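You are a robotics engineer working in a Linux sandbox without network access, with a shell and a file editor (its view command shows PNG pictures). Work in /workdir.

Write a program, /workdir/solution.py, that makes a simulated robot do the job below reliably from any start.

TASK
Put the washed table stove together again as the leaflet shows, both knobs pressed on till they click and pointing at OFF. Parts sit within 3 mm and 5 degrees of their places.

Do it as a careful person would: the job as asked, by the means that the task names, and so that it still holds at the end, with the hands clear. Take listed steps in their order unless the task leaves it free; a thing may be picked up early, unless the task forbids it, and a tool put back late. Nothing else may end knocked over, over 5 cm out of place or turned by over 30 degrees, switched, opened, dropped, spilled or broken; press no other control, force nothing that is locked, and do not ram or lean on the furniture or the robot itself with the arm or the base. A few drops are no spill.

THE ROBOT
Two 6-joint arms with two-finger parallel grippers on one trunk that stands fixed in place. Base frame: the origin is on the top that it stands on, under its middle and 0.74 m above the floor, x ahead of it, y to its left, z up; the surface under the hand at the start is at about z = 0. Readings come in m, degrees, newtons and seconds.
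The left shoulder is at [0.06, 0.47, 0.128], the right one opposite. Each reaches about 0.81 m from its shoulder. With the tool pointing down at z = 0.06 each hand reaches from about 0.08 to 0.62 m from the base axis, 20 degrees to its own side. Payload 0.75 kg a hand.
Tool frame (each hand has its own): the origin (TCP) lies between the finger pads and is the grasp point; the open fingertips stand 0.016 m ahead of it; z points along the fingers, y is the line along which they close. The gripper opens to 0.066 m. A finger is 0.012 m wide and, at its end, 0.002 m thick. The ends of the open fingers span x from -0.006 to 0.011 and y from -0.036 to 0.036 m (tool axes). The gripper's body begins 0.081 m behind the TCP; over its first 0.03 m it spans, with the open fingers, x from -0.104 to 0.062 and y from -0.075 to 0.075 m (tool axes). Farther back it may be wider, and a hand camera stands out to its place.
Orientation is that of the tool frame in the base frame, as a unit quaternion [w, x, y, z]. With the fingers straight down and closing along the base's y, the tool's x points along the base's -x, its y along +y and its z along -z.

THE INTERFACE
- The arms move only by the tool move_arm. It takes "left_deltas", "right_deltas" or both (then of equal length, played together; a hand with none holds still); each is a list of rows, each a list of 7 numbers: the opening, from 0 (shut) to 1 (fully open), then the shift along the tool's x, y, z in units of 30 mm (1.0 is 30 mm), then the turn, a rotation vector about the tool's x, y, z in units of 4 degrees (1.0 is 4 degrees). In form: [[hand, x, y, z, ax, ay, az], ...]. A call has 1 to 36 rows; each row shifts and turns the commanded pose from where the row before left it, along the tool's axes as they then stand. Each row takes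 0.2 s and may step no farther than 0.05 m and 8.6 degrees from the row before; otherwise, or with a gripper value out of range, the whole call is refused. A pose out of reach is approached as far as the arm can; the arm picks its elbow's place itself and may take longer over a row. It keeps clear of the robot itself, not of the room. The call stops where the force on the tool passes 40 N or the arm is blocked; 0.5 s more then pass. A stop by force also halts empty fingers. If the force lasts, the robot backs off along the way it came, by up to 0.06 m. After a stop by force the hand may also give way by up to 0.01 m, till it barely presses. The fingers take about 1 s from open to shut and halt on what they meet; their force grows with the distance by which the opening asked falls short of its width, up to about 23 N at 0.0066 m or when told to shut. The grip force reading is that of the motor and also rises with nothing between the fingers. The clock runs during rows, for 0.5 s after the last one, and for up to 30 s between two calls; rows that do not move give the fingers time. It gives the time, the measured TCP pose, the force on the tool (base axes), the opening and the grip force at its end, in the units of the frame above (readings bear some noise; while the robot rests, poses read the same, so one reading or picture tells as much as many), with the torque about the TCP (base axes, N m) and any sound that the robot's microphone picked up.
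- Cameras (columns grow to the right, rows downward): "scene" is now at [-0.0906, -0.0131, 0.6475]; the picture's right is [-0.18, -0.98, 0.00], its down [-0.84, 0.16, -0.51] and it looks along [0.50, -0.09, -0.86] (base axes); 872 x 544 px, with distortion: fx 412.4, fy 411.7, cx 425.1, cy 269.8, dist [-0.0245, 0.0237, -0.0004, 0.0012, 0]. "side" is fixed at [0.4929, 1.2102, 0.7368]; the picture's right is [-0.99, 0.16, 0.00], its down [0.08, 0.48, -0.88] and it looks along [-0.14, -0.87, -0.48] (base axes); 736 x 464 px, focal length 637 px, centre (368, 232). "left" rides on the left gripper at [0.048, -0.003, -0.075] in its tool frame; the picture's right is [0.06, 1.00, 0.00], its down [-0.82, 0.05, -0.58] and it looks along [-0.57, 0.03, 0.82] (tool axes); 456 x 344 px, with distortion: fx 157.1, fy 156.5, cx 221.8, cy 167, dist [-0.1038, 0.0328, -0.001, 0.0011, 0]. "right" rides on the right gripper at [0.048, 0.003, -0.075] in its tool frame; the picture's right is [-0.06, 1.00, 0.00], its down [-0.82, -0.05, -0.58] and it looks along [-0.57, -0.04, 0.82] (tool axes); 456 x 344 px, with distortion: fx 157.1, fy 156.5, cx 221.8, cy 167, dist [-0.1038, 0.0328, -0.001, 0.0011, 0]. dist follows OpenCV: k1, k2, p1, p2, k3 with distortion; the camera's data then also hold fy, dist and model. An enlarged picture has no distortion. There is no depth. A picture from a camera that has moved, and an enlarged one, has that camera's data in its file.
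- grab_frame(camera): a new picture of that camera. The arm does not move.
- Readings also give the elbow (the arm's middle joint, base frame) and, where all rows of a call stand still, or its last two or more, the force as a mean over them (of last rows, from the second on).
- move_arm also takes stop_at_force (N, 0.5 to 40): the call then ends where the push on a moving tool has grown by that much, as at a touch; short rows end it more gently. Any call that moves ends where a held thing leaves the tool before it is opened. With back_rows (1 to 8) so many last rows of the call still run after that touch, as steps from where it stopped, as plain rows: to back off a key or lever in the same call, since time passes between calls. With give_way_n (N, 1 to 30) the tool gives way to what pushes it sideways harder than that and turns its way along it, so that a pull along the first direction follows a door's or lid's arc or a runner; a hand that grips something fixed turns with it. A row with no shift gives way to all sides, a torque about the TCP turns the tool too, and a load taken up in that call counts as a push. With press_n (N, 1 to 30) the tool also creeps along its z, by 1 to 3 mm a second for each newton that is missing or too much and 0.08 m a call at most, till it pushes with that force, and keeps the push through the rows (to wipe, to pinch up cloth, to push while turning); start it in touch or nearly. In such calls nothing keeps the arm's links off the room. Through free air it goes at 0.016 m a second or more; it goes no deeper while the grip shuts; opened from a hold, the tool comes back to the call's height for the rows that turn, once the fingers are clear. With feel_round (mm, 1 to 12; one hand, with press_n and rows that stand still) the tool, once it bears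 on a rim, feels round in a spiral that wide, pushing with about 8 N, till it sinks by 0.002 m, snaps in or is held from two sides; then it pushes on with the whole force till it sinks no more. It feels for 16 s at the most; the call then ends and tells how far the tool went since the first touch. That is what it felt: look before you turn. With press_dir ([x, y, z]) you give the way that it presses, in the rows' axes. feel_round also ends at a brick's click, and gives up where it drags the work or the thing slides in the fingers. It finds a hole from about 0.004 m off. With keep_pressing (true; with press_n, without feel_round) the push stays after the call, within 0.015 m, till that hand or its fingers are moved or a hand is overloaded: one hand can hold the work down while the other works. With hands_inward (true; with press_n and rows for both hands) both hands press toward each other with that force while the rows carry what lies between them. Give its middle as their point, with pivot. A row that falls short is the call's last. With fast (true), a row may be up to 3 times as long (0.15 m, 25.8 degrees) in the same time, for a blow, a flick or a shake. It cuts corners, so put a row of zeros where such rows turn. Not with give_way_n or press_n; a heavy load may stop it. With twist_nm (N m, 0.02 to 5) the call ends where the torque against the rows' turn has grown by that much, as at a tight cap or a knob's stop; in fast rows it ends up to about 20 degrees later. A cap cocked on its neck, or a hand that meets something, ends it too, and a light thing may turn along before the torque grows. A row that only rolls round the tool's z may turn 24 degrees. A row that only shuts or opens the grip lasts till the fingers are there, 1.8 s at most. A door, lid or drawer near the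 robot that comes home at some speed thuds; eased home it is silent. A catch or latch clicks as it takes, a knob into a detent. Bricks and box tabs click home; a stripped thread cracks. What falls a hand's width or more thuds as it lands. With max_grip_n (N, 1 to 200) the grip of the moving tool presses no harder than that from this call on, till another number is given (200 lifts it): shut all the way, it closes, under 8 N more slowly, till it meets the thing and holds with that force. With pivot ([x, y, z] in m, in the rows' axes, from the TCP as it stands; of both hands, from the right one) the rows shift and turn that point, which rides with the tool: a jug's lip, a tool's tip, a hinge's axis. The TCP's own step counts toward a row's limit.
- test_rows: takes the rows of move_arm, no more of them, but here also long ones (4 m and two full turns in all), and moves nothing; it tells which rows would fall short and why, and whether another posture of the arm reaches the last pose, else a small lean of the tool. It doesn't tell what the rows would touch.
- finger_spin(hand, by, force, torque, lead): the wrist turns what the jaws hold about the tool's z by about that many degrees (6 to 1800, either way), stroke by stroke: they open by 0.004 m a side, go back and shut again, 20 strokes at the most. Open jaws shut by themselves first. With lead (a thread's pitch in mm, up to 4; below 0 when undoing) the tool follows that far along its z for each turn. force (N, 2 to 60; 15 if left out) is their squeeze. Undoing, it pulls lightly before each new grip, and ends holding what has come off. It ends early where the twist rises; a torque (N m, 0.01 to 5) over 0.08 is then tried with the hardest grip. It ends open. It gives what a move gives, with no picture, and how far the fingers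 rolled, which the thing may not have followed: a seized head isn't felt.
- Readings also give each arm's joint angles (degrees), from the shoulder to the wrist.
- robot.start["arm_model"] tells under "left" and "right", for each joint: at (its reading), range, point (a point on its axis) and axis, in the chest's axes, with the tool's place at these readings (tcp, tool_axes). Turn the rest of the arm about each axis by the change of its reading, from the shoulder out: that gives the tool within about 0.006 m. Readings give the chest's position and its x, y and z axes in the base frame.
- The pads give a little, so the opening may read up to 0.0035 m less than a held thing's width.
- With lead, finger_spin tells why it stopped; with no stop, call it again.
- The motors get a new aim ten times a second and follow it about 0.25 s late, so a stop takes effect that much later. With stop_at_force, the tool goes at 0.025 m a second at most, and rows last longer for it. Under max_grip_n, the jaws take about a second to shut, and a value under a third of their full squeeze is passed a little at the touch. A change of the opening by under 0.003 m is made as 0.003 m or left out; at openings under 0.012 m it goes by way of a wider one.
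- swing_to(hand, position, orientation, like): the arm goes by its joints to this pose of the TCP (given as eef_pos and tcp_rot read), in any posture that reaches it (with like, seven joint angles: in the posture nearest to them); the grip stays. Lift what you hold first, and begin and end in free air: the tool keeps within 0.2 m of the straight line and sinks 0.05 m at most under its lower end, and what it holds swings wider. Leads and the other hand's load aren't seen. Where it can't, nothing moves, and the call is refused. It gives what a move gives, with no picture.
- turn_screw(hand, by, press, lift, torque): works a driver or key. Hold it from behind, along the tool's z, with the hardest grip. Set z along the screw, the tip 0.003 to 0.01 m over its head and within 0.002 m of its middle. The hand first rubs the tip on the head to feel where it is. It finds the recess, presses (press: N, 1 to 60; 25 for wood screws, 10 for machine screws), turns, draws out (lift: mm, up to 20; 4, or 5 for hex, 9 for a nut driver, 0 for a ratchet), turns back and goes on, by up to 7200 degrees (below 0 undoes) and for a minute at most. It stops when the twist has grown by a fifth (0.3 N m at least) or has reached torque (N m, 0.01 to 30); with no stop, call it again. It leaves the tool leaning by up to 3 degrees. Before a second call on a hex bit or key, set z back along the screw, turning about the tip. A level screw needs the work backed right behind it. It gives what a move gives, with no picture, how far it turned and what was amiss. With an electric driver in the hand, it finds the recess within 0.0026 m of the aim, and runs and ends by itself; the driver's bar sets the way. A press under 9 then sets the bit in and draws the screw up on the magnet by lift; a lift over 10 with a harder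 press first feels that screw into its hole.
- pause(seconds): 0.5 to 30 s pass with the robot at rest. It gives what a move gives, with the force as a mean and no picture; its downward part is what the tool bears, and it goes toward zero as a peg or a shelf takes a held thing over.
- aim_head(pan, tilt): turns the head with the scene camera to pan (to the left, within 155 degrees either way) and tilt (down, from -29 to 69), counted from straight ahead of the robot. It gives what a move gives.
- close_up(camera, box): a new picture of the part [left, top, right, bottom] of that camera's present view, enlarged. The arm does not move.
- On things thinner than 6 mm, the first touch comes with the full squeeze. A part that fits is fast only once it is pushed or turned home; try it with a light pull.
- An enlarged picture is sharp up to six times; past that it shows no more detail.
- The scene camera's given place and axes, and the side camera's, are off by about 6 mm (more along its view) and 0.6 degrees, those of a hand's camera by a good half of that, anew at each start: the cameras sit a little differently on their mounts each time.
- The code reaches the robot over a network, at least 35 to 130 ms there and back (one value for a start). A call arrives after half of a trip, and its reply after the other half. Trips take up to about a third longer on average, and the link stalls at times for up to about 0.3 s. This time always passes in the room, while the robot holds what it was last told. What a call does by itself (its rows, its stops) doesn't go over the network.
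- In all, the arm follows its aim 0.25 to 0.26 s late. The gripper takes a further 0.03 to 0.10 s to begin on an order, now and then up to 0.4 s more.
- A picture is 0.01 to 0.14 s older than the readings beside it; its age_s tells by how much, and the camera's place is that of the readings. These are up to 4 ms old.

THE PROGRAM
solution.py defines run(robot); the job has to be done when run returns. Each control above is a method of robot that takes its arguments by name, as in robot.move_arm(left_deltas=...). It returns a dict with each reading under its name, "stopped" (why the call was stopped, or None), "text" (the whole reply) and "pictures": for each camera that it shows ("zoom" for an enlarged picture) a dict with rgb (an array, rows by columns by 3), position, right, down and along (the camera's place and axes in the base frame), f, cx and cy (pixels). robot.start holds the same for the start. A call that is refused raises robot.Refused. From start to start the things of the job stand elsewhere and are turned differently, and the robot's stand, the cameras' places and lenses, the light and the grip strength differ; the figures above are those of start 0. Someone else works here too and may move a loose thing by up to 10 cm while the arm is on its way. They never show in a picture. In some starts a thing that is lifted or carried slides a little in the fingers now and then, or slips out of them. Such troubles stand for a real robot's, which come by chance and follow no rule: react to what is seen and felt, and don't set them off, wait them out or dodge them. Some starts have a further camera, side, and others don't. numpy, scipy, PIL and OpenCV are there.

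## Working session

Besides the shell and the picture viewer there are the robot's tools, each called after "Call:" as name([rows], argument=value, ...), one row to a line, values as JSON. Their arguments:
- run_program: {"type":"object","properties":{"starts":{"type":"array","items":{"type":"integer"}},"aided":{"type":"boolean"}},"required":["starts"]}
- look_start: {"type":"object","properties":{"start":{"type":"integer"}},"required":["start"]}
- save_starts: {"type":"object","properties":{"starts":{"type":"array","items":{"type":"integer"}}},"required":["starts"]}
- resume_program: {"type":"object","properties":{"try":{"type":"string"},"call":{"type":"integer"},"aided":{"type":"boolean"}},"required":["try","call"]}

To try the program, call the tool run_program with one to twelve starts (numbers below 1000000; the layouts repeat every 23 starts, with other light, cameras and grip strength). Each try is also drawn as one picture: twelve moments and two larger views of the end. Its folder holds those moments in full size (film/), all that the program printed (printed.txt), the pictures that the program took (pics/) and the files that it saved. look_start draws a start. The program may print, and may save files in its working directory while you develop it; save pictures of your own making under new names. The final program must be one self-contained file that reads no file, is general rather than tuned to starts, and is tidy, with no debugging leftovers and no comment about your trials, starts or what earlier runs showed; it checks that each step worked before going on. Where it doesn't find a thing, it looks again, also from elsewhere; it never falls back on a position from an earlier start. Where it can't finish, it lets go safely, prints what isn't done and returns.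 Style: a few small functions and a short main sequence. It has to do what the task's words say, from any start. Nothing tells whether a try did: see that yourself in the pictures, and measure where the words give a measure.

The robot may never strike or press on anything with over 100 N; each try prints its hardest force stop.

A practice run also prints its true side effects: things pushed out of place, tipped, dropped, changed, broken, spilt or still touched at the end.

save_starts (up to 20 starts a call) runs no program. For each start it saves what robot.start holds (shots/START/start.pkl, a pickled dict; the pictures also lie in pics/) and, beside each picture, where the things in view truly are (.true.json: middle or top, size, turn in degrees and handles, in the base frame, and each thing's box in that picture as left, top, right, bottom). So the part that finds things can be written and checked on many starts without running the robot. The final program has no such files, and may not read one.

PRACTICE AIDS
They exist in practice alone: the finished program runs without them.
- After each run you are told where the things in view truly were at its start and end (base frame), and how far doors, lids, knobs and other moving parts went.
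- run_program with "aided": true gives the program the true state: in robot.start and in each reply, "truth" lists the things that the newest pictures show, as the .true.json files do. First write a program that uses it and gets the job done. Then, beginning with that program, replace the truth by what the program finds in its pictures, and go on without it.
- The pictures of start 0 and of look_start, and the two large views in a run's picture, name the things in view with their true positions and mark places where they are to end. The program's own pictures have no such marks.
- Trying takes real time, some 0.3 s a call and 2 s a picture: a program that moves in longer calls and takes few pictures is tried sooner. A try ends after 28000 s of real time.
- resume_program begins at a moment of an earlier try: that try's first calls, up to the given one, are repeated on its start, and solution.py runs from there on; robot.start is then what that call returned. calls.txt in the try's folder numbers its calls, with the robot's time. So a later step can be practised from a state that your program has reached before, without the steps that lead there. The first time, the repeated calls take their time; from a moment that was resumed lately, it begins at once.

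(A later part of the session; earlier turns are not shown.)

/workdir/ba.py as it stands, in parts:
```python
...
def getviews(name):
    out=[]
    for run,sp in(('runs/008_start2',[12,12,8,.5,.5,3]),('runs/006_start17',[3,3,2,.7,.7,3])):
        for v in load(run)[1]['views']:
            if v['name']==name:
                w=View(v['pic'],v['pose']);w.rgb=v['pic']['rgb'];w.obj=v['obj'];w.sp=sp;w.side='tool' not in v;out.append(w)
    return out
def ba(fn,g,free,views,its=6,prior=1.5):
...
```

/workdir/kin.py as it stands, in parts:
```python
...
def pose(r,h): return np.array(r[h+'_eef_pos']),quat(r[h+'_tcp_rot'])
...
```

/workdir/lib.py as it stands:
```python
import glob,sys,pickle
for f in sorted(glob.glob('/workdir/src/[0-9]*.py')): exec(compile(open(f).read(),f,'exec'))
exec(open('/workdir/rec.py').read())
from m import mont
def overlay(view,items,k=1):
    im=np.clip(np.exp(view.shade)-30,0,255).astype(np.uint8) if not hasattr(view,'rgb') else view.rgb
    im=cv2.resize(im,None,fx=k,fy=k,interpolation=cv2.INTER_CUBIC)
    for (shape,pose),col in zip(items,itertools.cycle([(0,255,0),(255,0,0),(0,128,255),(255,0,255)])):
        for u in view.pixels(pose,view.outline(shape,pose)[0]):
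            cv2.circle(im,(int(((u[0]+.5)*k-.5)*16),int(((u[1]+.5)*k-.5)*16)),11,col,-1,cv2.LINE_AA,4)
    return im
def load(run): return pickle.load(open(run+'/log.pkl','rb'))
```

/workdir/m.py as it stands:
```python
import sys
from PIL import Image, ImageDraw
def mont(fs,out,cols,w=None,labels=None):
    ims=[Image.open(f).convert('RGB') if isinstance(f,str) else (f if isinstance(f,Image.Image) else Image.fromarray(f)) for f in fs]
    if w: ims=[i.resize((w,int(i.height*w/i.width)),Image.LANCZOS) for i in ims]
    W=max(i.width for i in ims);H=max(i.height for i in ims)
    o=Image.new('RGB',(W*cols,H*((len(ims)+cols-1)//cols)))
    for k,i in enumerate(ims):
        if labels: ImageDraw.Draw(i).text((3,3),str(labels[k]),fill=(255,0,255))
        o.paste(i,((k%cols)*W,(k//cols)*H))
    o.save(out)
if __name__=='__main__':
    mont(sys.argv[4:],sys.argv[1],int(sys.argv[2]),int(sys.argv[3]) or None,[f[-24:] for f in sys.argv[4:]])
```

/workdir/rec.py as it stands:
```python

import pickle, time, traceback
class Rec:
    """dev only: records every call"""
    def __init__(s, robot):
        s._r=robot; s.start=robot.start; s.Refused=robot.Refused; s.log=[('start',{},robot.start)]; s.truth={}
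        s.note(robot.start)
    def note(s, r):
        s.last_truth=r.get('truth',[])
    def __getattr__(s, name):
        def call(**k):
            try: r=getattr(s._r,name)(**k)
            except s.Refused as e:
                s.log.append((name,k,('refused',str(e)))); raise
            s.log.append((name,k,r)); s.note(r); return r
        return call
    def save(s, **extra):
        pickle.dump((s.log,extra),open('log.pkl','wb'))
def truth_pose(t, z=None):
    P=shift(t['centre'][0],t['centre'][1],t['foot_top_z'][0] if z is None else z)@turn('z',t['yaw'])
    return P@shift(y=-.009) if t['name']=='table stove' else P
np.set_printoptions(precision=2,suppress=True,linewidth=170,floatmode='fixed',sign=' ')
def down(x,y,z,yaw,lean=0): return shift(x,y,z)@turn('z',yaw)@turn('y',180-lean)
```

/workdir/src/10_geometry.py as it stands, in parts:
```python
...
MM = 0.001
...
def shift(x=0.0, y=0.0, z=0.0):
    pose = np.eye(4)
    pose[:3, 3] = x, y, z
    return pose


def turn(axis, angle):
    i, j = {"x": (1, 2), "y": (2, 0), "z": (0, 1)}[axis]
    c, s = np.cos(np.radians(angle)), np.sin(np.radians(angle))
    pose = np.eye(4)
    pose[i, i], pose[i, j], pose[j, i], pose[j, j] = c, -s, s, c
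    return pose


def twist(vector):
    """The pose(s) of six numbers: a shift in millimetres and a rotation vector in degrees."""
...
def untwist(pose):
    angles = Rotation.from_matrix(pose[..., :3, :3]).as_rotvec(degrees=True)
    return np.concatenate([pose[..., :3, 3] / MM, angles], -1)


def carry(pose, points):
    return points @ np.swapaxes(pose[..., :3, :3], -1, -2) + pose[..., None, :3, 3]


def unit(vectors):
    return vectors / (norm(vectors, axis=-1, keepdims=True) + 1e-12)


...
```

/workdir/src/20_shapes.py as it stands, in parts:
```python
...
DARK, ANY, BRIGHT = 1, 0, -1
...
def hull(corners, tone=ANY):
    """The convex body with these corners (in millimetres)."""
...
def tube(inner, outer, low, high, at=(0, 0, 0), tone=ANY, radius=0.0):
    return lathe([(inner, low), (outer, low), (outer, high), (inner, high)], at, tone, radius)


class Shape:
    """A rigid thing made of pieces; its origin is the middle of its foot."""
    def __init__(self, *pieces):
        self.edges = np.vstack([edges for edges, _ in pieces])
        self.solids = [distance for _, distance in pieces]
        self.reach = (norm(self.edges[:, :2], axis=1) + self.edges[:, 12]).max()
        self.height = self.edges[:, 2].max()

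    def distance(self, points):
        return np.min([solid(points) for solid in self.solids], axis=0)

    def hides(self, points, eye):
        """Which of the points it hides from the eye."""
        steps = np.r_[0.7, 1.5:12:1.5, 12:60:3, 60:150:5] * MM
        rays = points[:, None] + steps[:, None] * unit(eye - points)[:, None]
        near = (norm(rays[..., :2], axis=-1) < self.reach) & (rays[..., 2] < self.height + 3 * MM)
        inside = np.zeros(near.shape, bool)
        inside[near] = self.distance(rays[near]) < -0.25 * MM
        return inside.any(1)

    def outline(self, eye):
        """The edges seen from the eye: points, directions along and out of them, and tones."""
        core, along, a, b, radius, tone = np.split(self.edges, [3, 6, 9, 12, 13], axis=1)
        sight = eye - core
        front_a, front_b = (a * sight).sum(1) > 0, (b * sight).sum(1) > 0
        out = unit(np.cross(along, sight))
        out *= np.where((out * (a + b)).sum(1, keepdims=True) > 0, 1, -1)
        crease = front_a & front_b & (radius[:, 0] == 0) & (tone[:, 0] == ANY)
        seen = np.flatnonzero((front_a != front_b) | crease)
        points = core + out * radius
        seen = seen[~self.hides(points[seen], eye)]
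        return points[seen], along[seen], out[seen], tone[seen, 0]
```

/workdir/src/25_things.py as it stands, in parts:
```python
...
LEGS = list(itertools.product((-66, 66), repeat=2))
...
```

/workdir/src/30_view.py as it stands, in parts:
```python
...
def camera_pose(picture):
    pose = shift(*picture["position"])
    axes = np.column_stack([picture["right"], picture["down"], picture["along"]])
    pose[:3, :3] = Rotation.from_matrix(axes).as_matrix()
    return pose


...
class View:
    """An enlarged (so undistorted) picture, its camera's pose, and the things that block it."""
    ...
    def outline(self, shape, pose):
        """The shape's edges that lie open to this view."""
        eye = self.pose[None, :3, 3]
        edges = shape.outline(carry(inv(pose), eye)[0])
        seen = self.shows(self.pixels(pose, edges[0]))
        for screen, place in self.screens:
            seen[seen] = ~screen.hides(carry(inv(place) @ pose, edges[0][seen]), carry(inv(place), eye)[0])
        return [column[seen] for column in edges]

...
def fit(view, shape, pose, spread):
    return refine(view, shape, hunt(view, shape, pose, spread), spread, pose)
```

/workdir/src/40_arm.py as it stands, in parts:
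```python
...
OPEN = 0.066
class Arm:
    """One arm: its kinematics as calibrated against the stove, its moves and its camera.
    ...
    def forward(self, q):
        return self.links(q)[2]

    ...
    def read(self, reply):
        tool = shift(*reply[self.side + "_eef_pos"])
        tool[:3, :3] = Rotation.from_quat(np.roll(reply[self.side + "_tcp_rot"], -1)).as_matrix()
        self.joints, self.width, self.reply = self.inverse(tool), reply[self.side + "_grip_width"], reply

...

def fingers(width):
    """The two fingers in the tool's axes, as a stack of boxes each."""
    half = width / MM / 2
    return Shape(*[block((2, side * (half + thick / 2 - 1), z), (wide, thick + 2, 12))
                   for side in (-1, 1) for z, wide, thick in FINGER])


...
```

View /workdir/v/a.png

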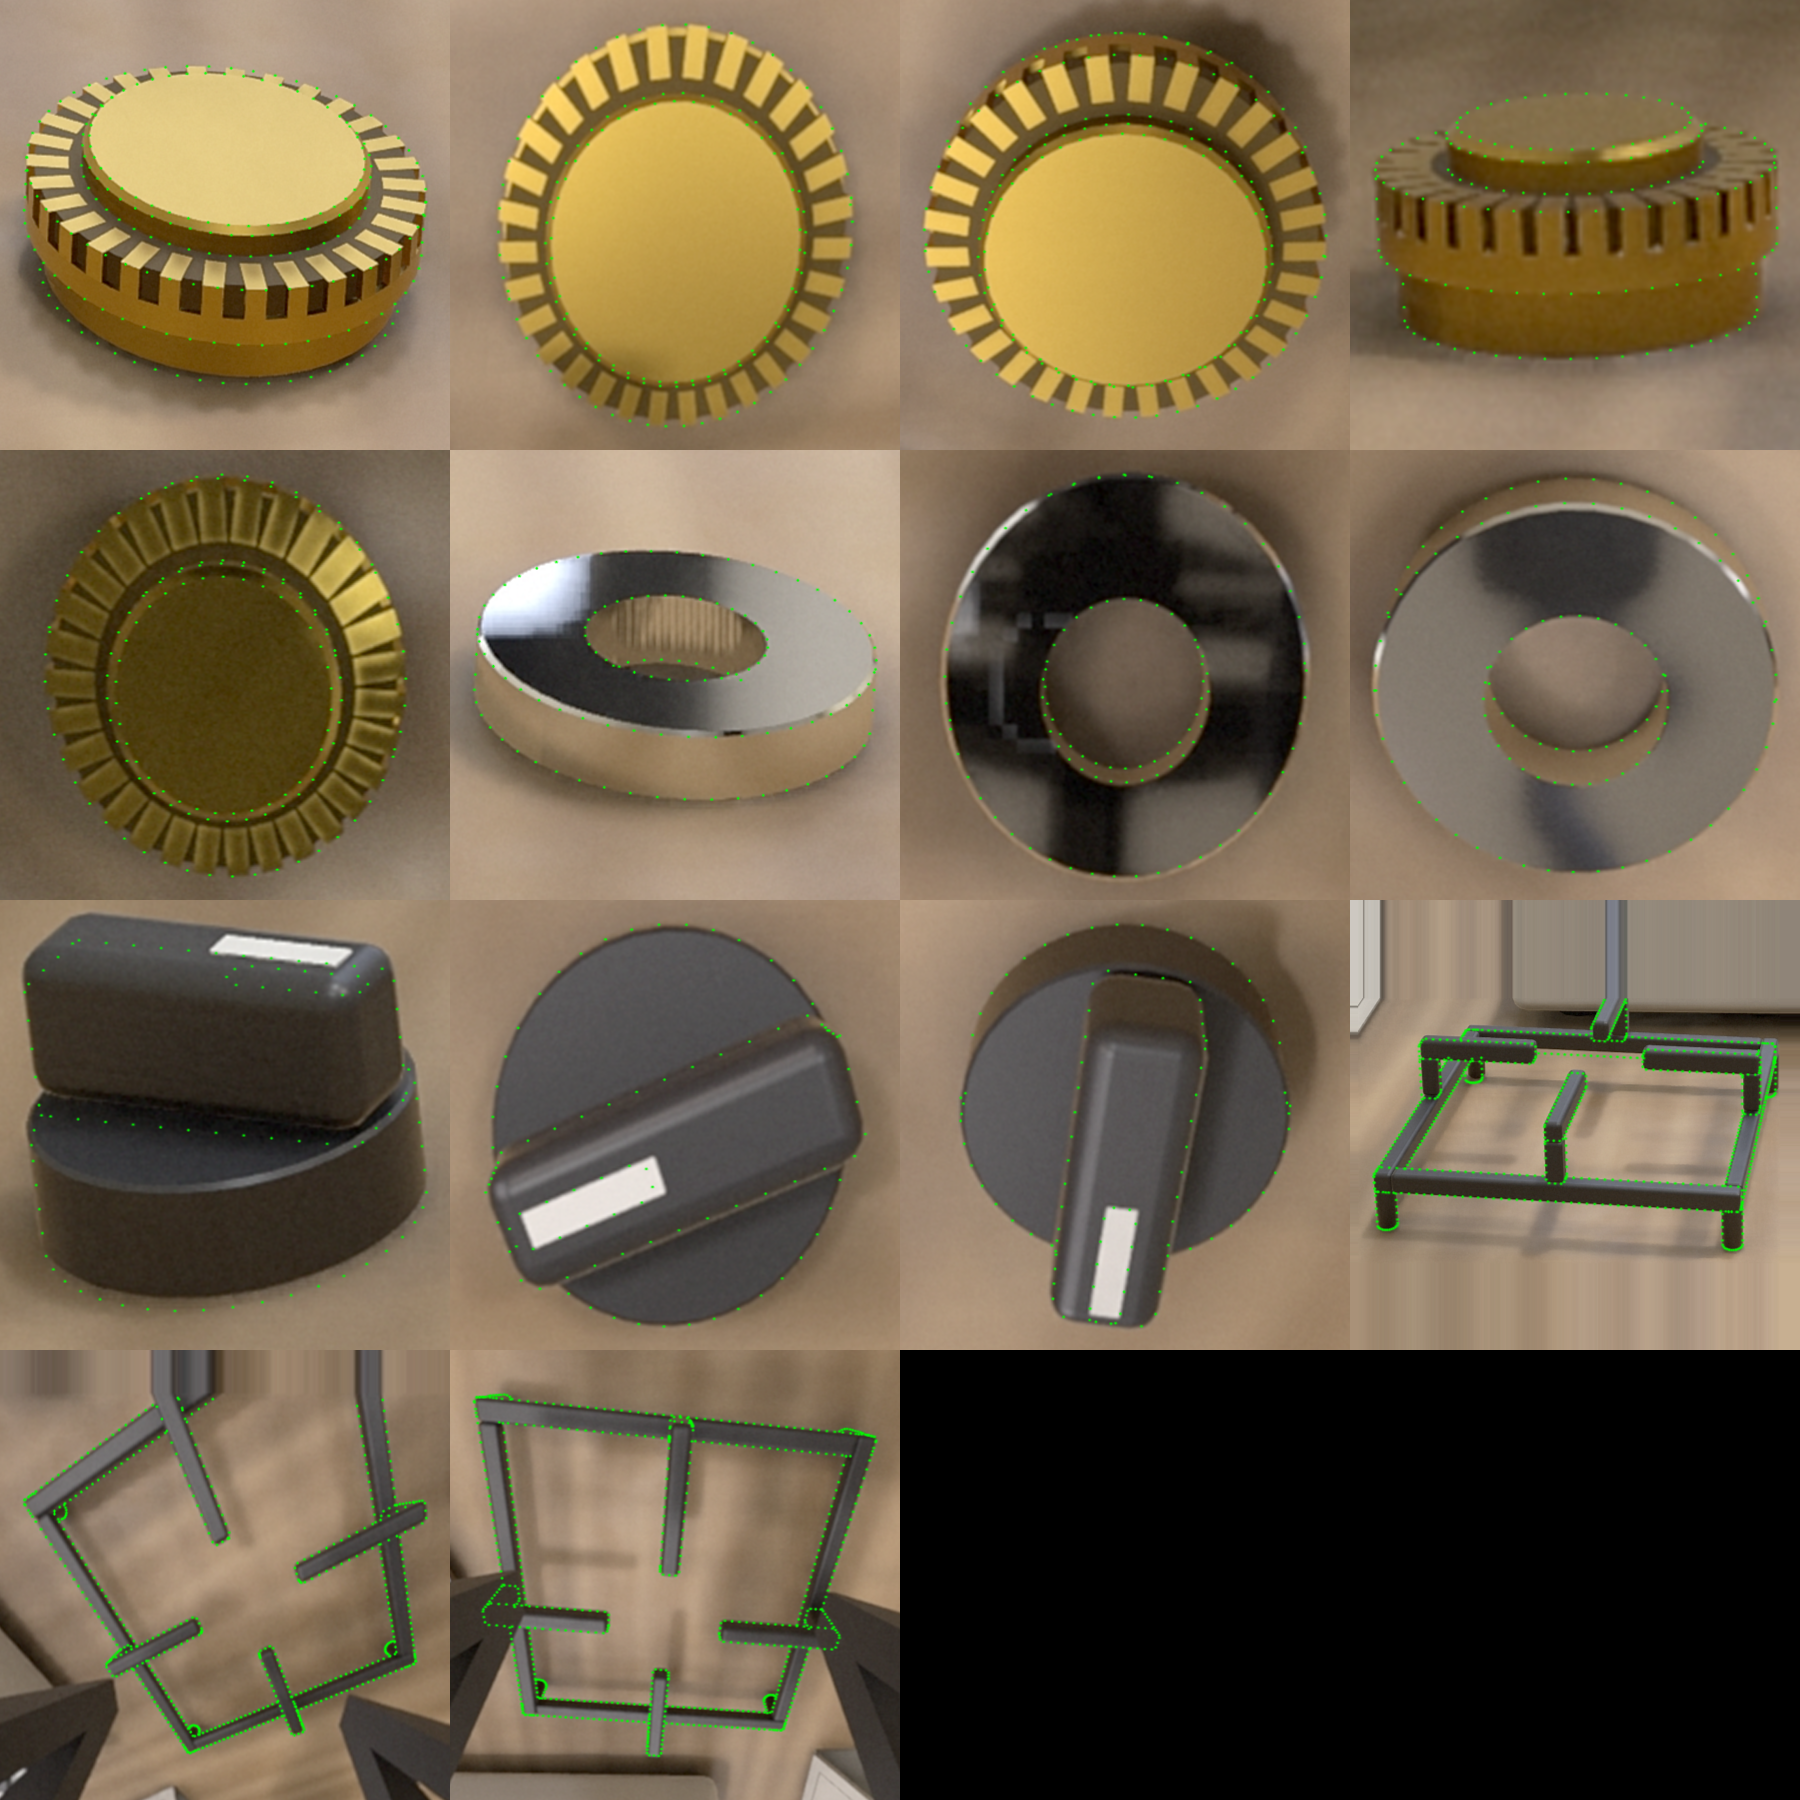

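```bash
cd /workdir; cat > ba2.py <<'E'
from ba import *
def fingers(width,x=4.6):
    def both(levels,s): return hull([(x+xx,s*(width/MM/2+yy),z) for z,x0,x1,y0,y1 in levels for xx in(x0,x1) for yy in(y0,y1)],DARK)
    return Shape(*[both(l,s) for s in(-1,1) for l in([(16,-6,4,.24,2.3),(-34,-24,14,5.2,22.4)],[(-30,-22,14,5,24),(-45,-29,24,6.5,32),(-81,-36,24,10,42)])])
def stove(ro=9,ri=4.8,zs=4,rf=24.8,zf=5,r1=21.3,r2=15.2,c=1.5,zb=18,d1=17,d2=11,ys=-85,rc=10,zc=9,zp=20.4,yb=43,a=93):
    P=[]
    for s,r,d in((-1,r1,d1),(1,r2,d2)):
        at=(s*a,yb,60)
        P+=[tube(ri,ro,0,zs,(s*a+dx,yb+dy,60),DARK) for dx,dy in LEGS]
        P+=[tube(0,rf,0,zf,at,DARK,1.5),tube(0,r,zf,zb-.1,at,DARK,2.5),tube(0,d,zb-.1,zb,at,DARK),tube(0,rc,0,zc,(s*a,ys,60),DARK,2),tube(0,3,zc,zp,(s*a,ys,60),ANY,1.5)]
    return Shape(*P)
if __name__=='__main__':
    V=getviews('table stove')
    T=[v for v in load('runs/006_start17')[1]['views'] if v['name']=='table stove']
    for w,v in zip(V[4:],T): w.screens=[(fingers(.066),w.pose@inv(inv(v['tool'])@v['pose']))]
    for w in V[:4]: w.sp=[8,8,6,.5,.5,1]
    g=dict(ro=9,ri=4.8,zs=4,rf=24.8,zf=5,r1=21.3,r2=15.2,zb=18,d1=17,d2=11,ys=-85,rc=10,zc=9,zp=20.4)
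    g=ba(stove,g,list(g),V)
    mont([cv2.resize(overlay(w,[(stove(**g),w.P)]+w.screens,1.3),(600,440)) for w in V[:12]],'v/a.png',3)
E
python3 ba2.py
```

```text
[0.61, 0.64, 0.71, 0.68, 0.81, 0.65, 0.65, 0.74, 0.86, 0.77, 0.75, 0.74, 0.8, 0.8, 0.84, 0.86] {'ro': (8.71, 0.02), 'ri': (5.04, 0.03), 'zs': (4.52, 0.04), 'rf': (24.77, 0.04), 'zf': (4.78, 0.06), 'r1': (20.94, 0.04), 'r2': (14.82, 0.05), 'zb': (18.24, 0.04), 'd1': (17.05, 0.04), 'd2': (10.96, 0.05), 'ys': (-85.0, 0.05), 'rc': (9.99, 0.03), 'zc': (9.11, 0.07), 'zp': (20.3, 0.07)}
    [ 1.61 -5.01  0.33 -0.22 -0.01 -0.09]
    [ 1.66 -5.01  0.32 -0.23 -0.02 -0.10]
    [ 1.20 -4.35  0.74  0.35 -0.02 -0.10]
    [ 1.26 -4.41  0.64  0.27 -0.01 -0.13]
    [-0.34 -0.37 -0.20  0.02  0.23  0.00]
    [-0.19  0.31 -0.35  0.55  0.22  0.00]
    [-0.76 -0.42  0.19  0.07  0.35 -0.03]
    [-0.15 -0.16 -0.21  0.06  0.04 -0.01]
    [-0.02 -0.32  0.11 -0.02  0.10  0.15]
    [-0.18 -0.42 -0.10 -0.02  0.04 -0.10]
    [ 0.15 -0.29  0.03  0.08 -0.10  0.02]
    [ 0.05  0.03 -0.12  0.16 -0.02 -0.01]
    [ 0.39 -0.39  0.45 -0.14 -0.36 -0.09]
    [ 0.48 -0.44  0.56 -0.11 -0.04  0.41]
    [-0.09 -0.31  0.16 -0.20  0.20  0.08]
    [ 0.18 -0.37  0.51 -0.06 -0.49 -0.11]
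```

View /workdir/v/a.png

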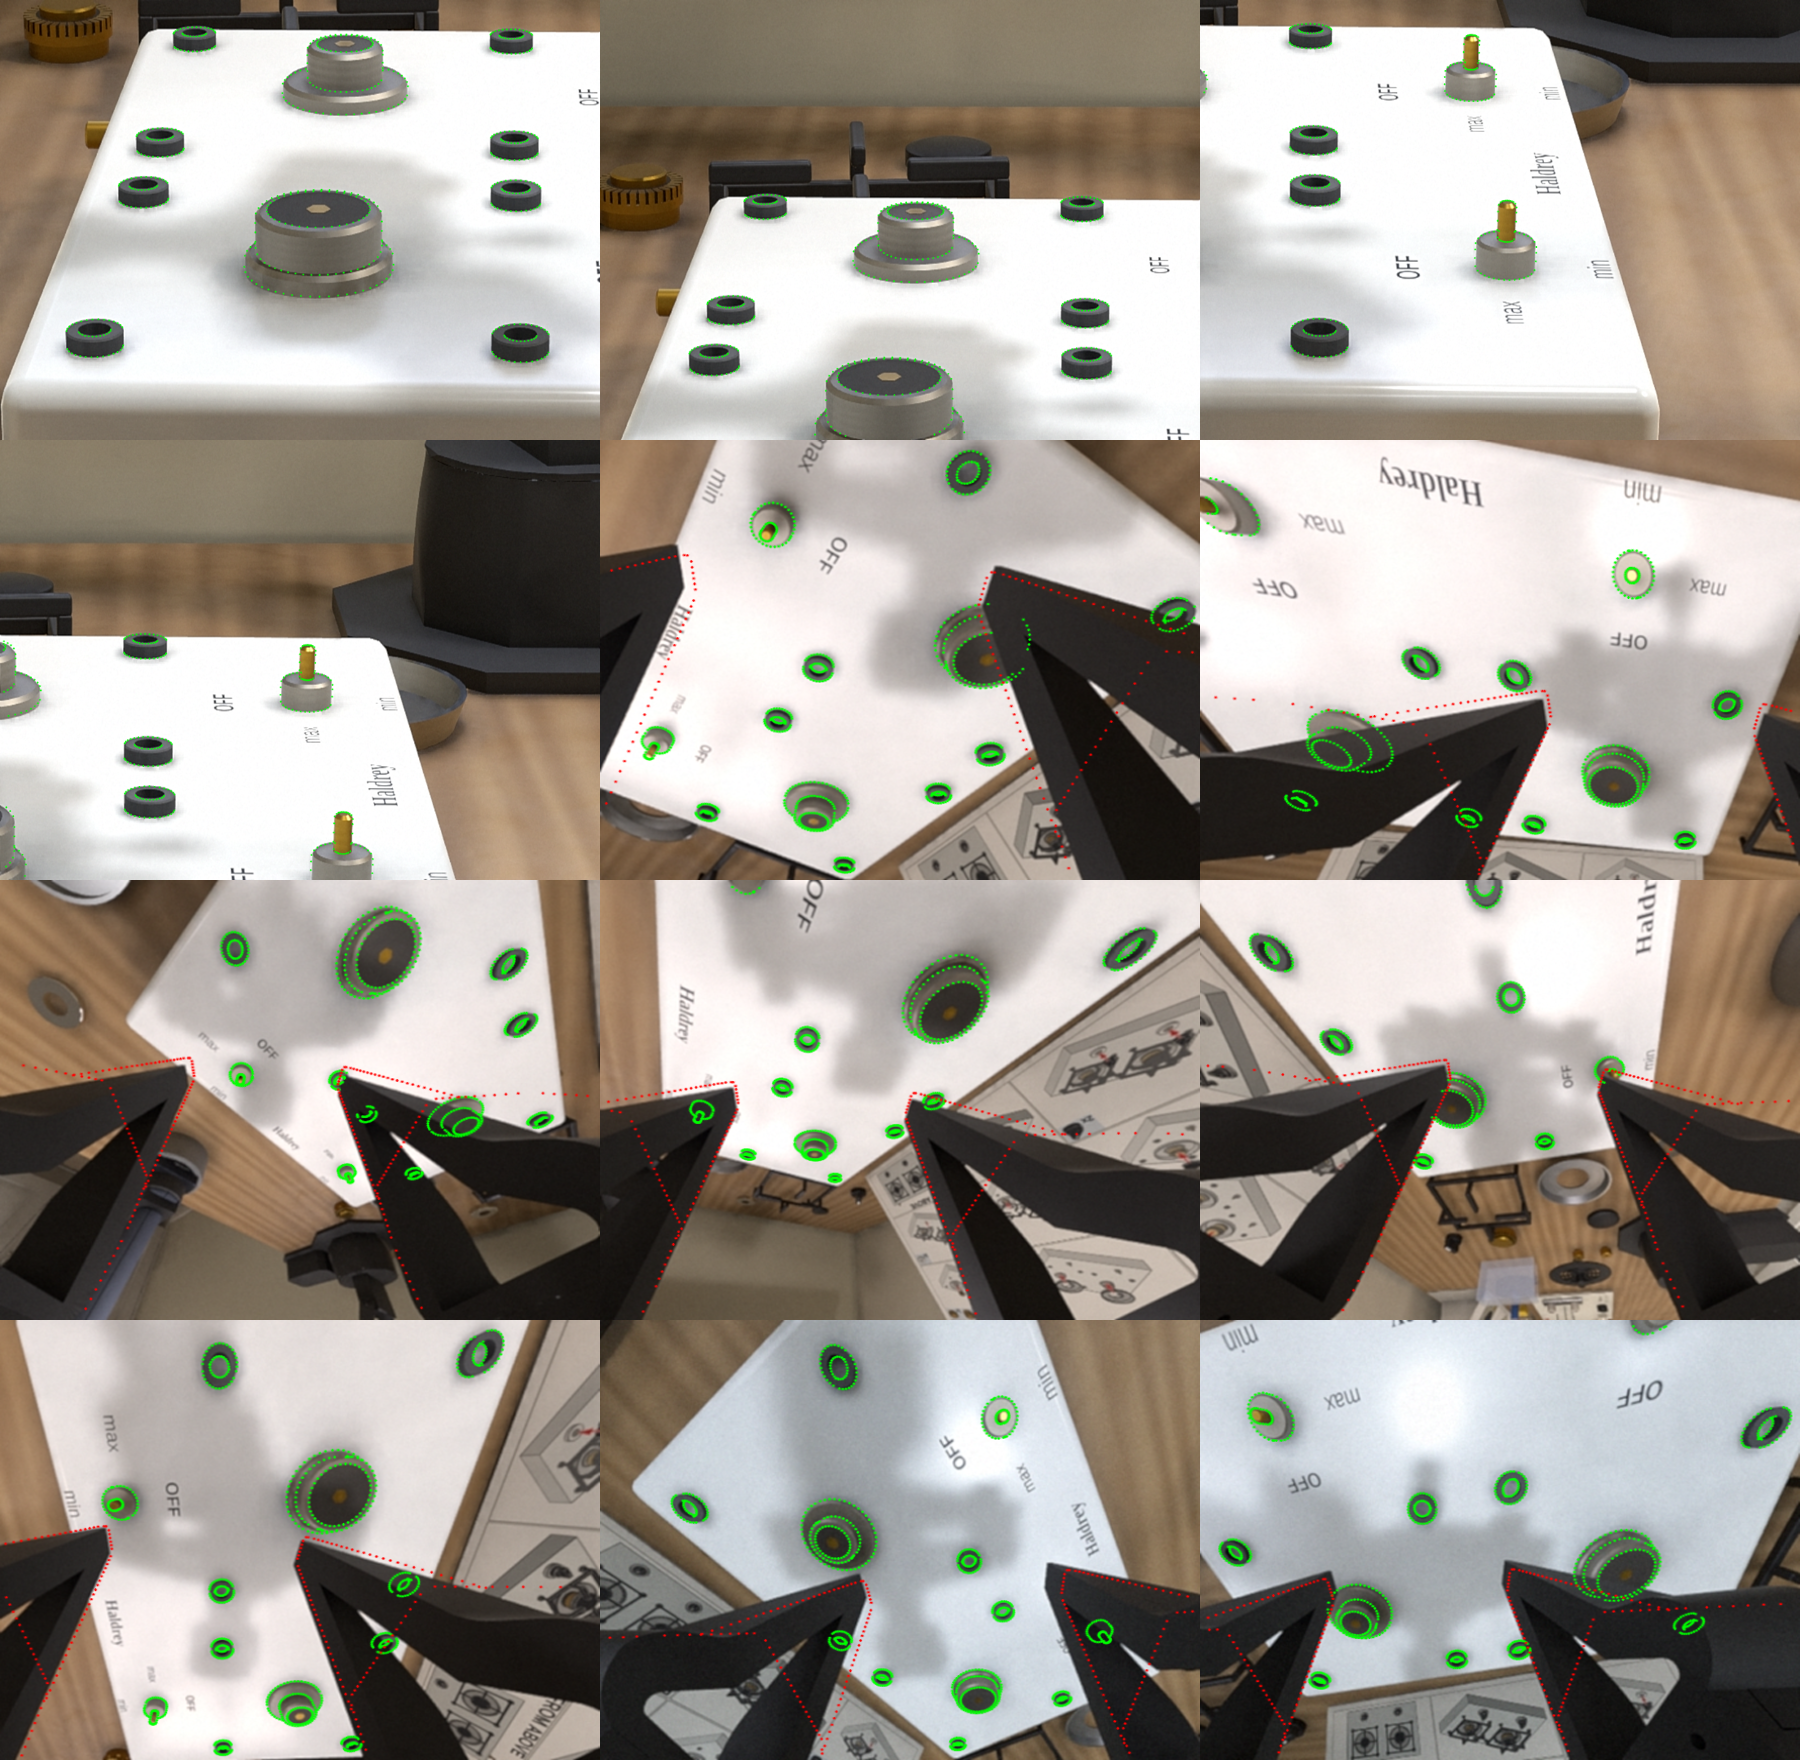

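```bash
cd /workdir; python3 - <<'E'
s=open('src/20_shapes.py').read()
i=s.index("        self.reach = (norm");j=s.index("    def outline(self, eye)")
s=s[:i]+'''        self.reach = (norm(self.edges[:, :2], axis=1) + self.edges[:, 12]).max()
        self.low = (self.edges[:, :3] - self.edges[:, 12:13]).min(0)
        self.high = (self.edges[:, :3] + self.edges[:, 12:13]).max(0)

    def distance(self, points, far):
        """How far the points are from it; far stands for any greater distance."""
        near = ((points > self.low - far) & (points < self.high + far)).all(-1)
        distances = np.full(near.shape, far)
        if near.any():
            distances[near] = np.min([solid(points[near]) for solid in self.solids], axis=0)
        return np.minimum(distances, far)

    def hides(self, points, eye, margin=-0.25 * MM):
        """Which of the points it hides from the eye."""
        steps = np.r_[0.7, 1.5:12:1.5, 12:min(norm(eye - points, axis=1).max(initial=0) / MM, 300):2.5] * MM
        rays = points[:, None] + steps[:, None] * unit(eye - points)[:, None]
        return (self.distance(rays, 2 * MM)[:, 3 * (margin > 0):] < margin).any(1)

'''+s[j:]
open('src/20_shapes.py','w').write(s)
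s=open('src/30_view.py').read()
s=s.replace("""            seen[seen] = ~screen.hides(carry(inv(place) @ pose, edges[0][seen]), carry(inv(place), eye)[0])
""","""            points = carry(inv(place) @ pose, edges[0][seen])
            seen[seen] = ~screen.hides(points, carry(inv(place), eye)[0], 1.2 * MM)
""")
open('src/30_view.py','w').write(s)
s=open('src/40_arm.py').read()
s=s[:s.index("def fingers(width)")]
open('src/40_arm.py','w').write(s)
E
cat > src/25_things.py <<'E'
TOP = 60
BURNERS = [(-93, 43, TOP), (93, 43, TOP)]
SPINDLES = [(-93, -85, TOP), (93, -85, TOP)]
LEGS = list(itertools.product((-66, 66), repeat=2))
FINGER = [[(16, -1.4, 8.6, 0.2, 2.3), (-34, -19.4, 18.6, 5.2, 22.4)],
          [(-30, -17, 17, 5, 21), (-45, -23, 24, 6.5, 30), (-81, -34, 24, 10, 42)]]


def fingers(width):
    """The two fingers in the tool's axes, from sections of (z, x from, x to, y from, y to)."""
    return Shape(*[hull([(x, side * (width / MM / 2 + y), z) for z, *spans in sections
                         for x in spans[:2] for y in spans[2:]], DARK)
                   for side in (-1, 1) for sections in FINGER])


def stove_shape():
    pieces = []
    for (x, y, z), stub, spindle in zip(BURNERS, (21, 15), SPINDLES):
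        pieces += [tube(5, 8.8, 0, 4.5, (x + dx, y + dy, z), DARK) for dx, dy in LEGS]
        pieces += [tube(0, 24.8, 0, 4.8, (x, y, z), DARK, 1.5), tube(0, stub, 4.8, 18.1, (x, y, z), DARK, 2.5),
                   tube(0, stub - 4, 18.1, 18.2, (x, y, z), DARK),
                   tube(0, 10, 0, 9, spindle, DARK, 2), tube(0, 3, 9, 20.3, spindle, ANY, 1.5)]
    return Shape(*pieces)


STOVE = stove_shape()


E
cat > a11.py <<'E'
from lib import *
import time
def undist(p):
    K=np.array([[p['f'],0,p['cx']],[0,p.get('fy',p['f']),p['cy']],[0,0,1.]]);f=230
    K2=np.array([[f,0,300],[0,f,230],[0,0,1.]])
    m=cv2.initUndistortRectifyMap(K,np.array(p['dist'],float),None,K2,(600,460),cv2.CV_32FC1)
    return {**p,'rgb':cv2.remap(p['rgb'],*m,cv2.INTER_CUBIC),'f':f,'cx':300,'cy':230}
sets=[]
for run in('004_start1','004_start24'):
    L=pickle.load(open(f'runs/{run}/log.pkl','rb'))
    class R: start=pickle.load(open('shots/1/start.pkl','rb'))
    for h in('left','right'):
        D=[(L[i-1]['r'],undist(e['r']['pictures'][h])) for i,e in enumerate(L) if e['h']==h and e['tag']=='pic']
        sets.append((run,h,D,shift(.349,.01)@turn('z',-90)))
log,ex=load('runs/006_start17')
for h in('left','right'):
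    sets.append(('17',h,[(log[i-1][2],e[2]['pictures']['zoom']) for i,e in enumerate(log) if e[0]=='close_up' and e[1]['camera']==h][:6],ex['views'][0]['obj']))
F=fingers(OPEN);ims=[]
for run,h,D,S in sets:
    a=Arm(R,h);a.read(D[0][0]);M0=inv(a.forward(a.joints))@camera_pose(D[0][1]);Ms=[];t0=time.time()
    for r,p in D[:10]:
        w=View(p,M0);m=fit(w,F,np.eye(4),[5,3,5,.5,.5,.5]);Ms.append(np.r_[untwist(m.pose),m.share])
    w.rgb=p['rgb'];ims.append(overlay(w,[(F,m.pose)]))
    Ms=np.array(Ms);med=np.median(Ms,0);print(run,h,'fingers',med,'mad',np.median(np.abs(Ms-med),0)*1.5,time.time()-t0)
    M=inv(twist(med[:6]))@M0;Q=[];C=[]
    for r,p in D:
        a.read(r);T=a.forward(a.joints);w=View(p,T@M,[(F,T)]);m=fit(w,STOVE,S,[7,7,5,2,2,2.5])
        if m.share>.6 and m.count>200: Q.append(a.joints);C.append(S@inv(m.pose)@w.pose)
    def f(x): return untwist(np.array([inv(c)@twist(x[12:18])@a.forward(q+x[:6])@twist(x[6:12])@M for q,c in zip(Q,C)]))
    s=least_squares(lambda x:np.r_[(f(x)/[.3,.3,.3,.1,.1,.1]).ravel(),x/np.r_[[2]*6,5,5,5,1,1,.1,2,2,.5,.1,.1,.5]],np.zeros(18))
    print('   ',len(Q),'rms',f(s.x).std(0),'off',s.x[:6],'mount corr',s.x[6:12],'+-',np.sqrt(np.diag(inv(s.jac.T@s.jac)))[6:9])
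mont(ims,'v/a.png',3)
E
python3 a11.py
```

```text
004_start1 left fingers [ 1.93 -0.15 -0.51  0.14 -0.33 -0.14  0.62] mad [ 0.03  0.10  0.09  0.24  0.07  0.13  0.01] 1.6705269813537598
    26 rms [ 0.47  0.34  0.30  0.13  0.12  0.08] off [ 1.01 -0.10  0.42 -1.68 -0.62  2.56] mount corr [-0.28  0.22 -0.63  0.11 -0.37  0.01] +- [ 0.08  0.08  0.56]
004_start1 right fingers [-0.80 -1.12  4.58 -0.00 -0.20 -0.10  0.59] mad [ 0.03  0.03  0.12  0.16  0.07  0.03  0.02] 1.7191314697265625
    28 rms [ 0.41  0.38  0.35  0.10  0.12  0.08] off [ 0.14 -0.13 -0.05 -0.17 -1.53 -0.99] mount corr [-0.22  0.11  0.23 -0.24 -0.51 -0.00] +- [ 0.07  0.08  0.50]
004_start24 left fingers [-2.73  0.15 -0.36  0.03 -0.47  0.19  0.62] mad [ 0.02  0.04  0.08  0.09  0.08  0.05  0.01] 1.6426050662994385
    26 rms [ 0.44  0.35  0.28  0.13  0.13  0.08] off [ 0.95 -0.13  0.49 -1.66 -0.63  2.29] mount corr [-0.35  0.17 -0.34 -0.06 -0.36  0.01] +- [ 0.08  0.08  0.56]
004_start24 right fingers [-2.99  0.50 -3.17  0.07 -0.56 -0.31  0.64] mad [ 0.05  0.03  0.27  0.12  0.12  0.08  0.02] 1.689509630203247
    28 rms [ 0.39  0.25  0.33  0.08  0.11  0.07] off [ 0.13 -0.07 -0.05 -0.11 -1.59 -0.81] mount corr [-0.33  0.27  0.13  0.11 -0.45 -0.00] +- [ 0.07  0.08  0.50]
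17 left fingers [ 4.10  0.36 -5.16 -0.02 -0.17  0.61  0.69] mad [ 0.03  0.11  0.03  0.03  0.12  0.06  0.10] 0.6751391887664795
    6 rms [ 0.16  0.28  0.18  0.08  0.05  0.04] off [ 1.69 -0.14  0.31 -4.56 -0.67 -0.91] mount corr [-0.46  0.12  0.28  0.12 -0.24 -0.00] +- [ 0.15  0.15  0.75]
17 right fingers [-0.43 -3.39  9.54 -0.19 -0.09 -0.22  0.65] mad [ 0.03  0.02  0.12  0.08  0.04  0.08  0.02] 0.6057283878326416
    6 rms [ 0.39  0.23  0.06  0.12  0.08  0.07] off [-2.01 -0.25  0.33  3.37  1.41 -1.04] mount corr [-0.39  0.10 -0.85  0.05 -0.46 -0.00] +- [ 0.16  0.16  0.72]
```

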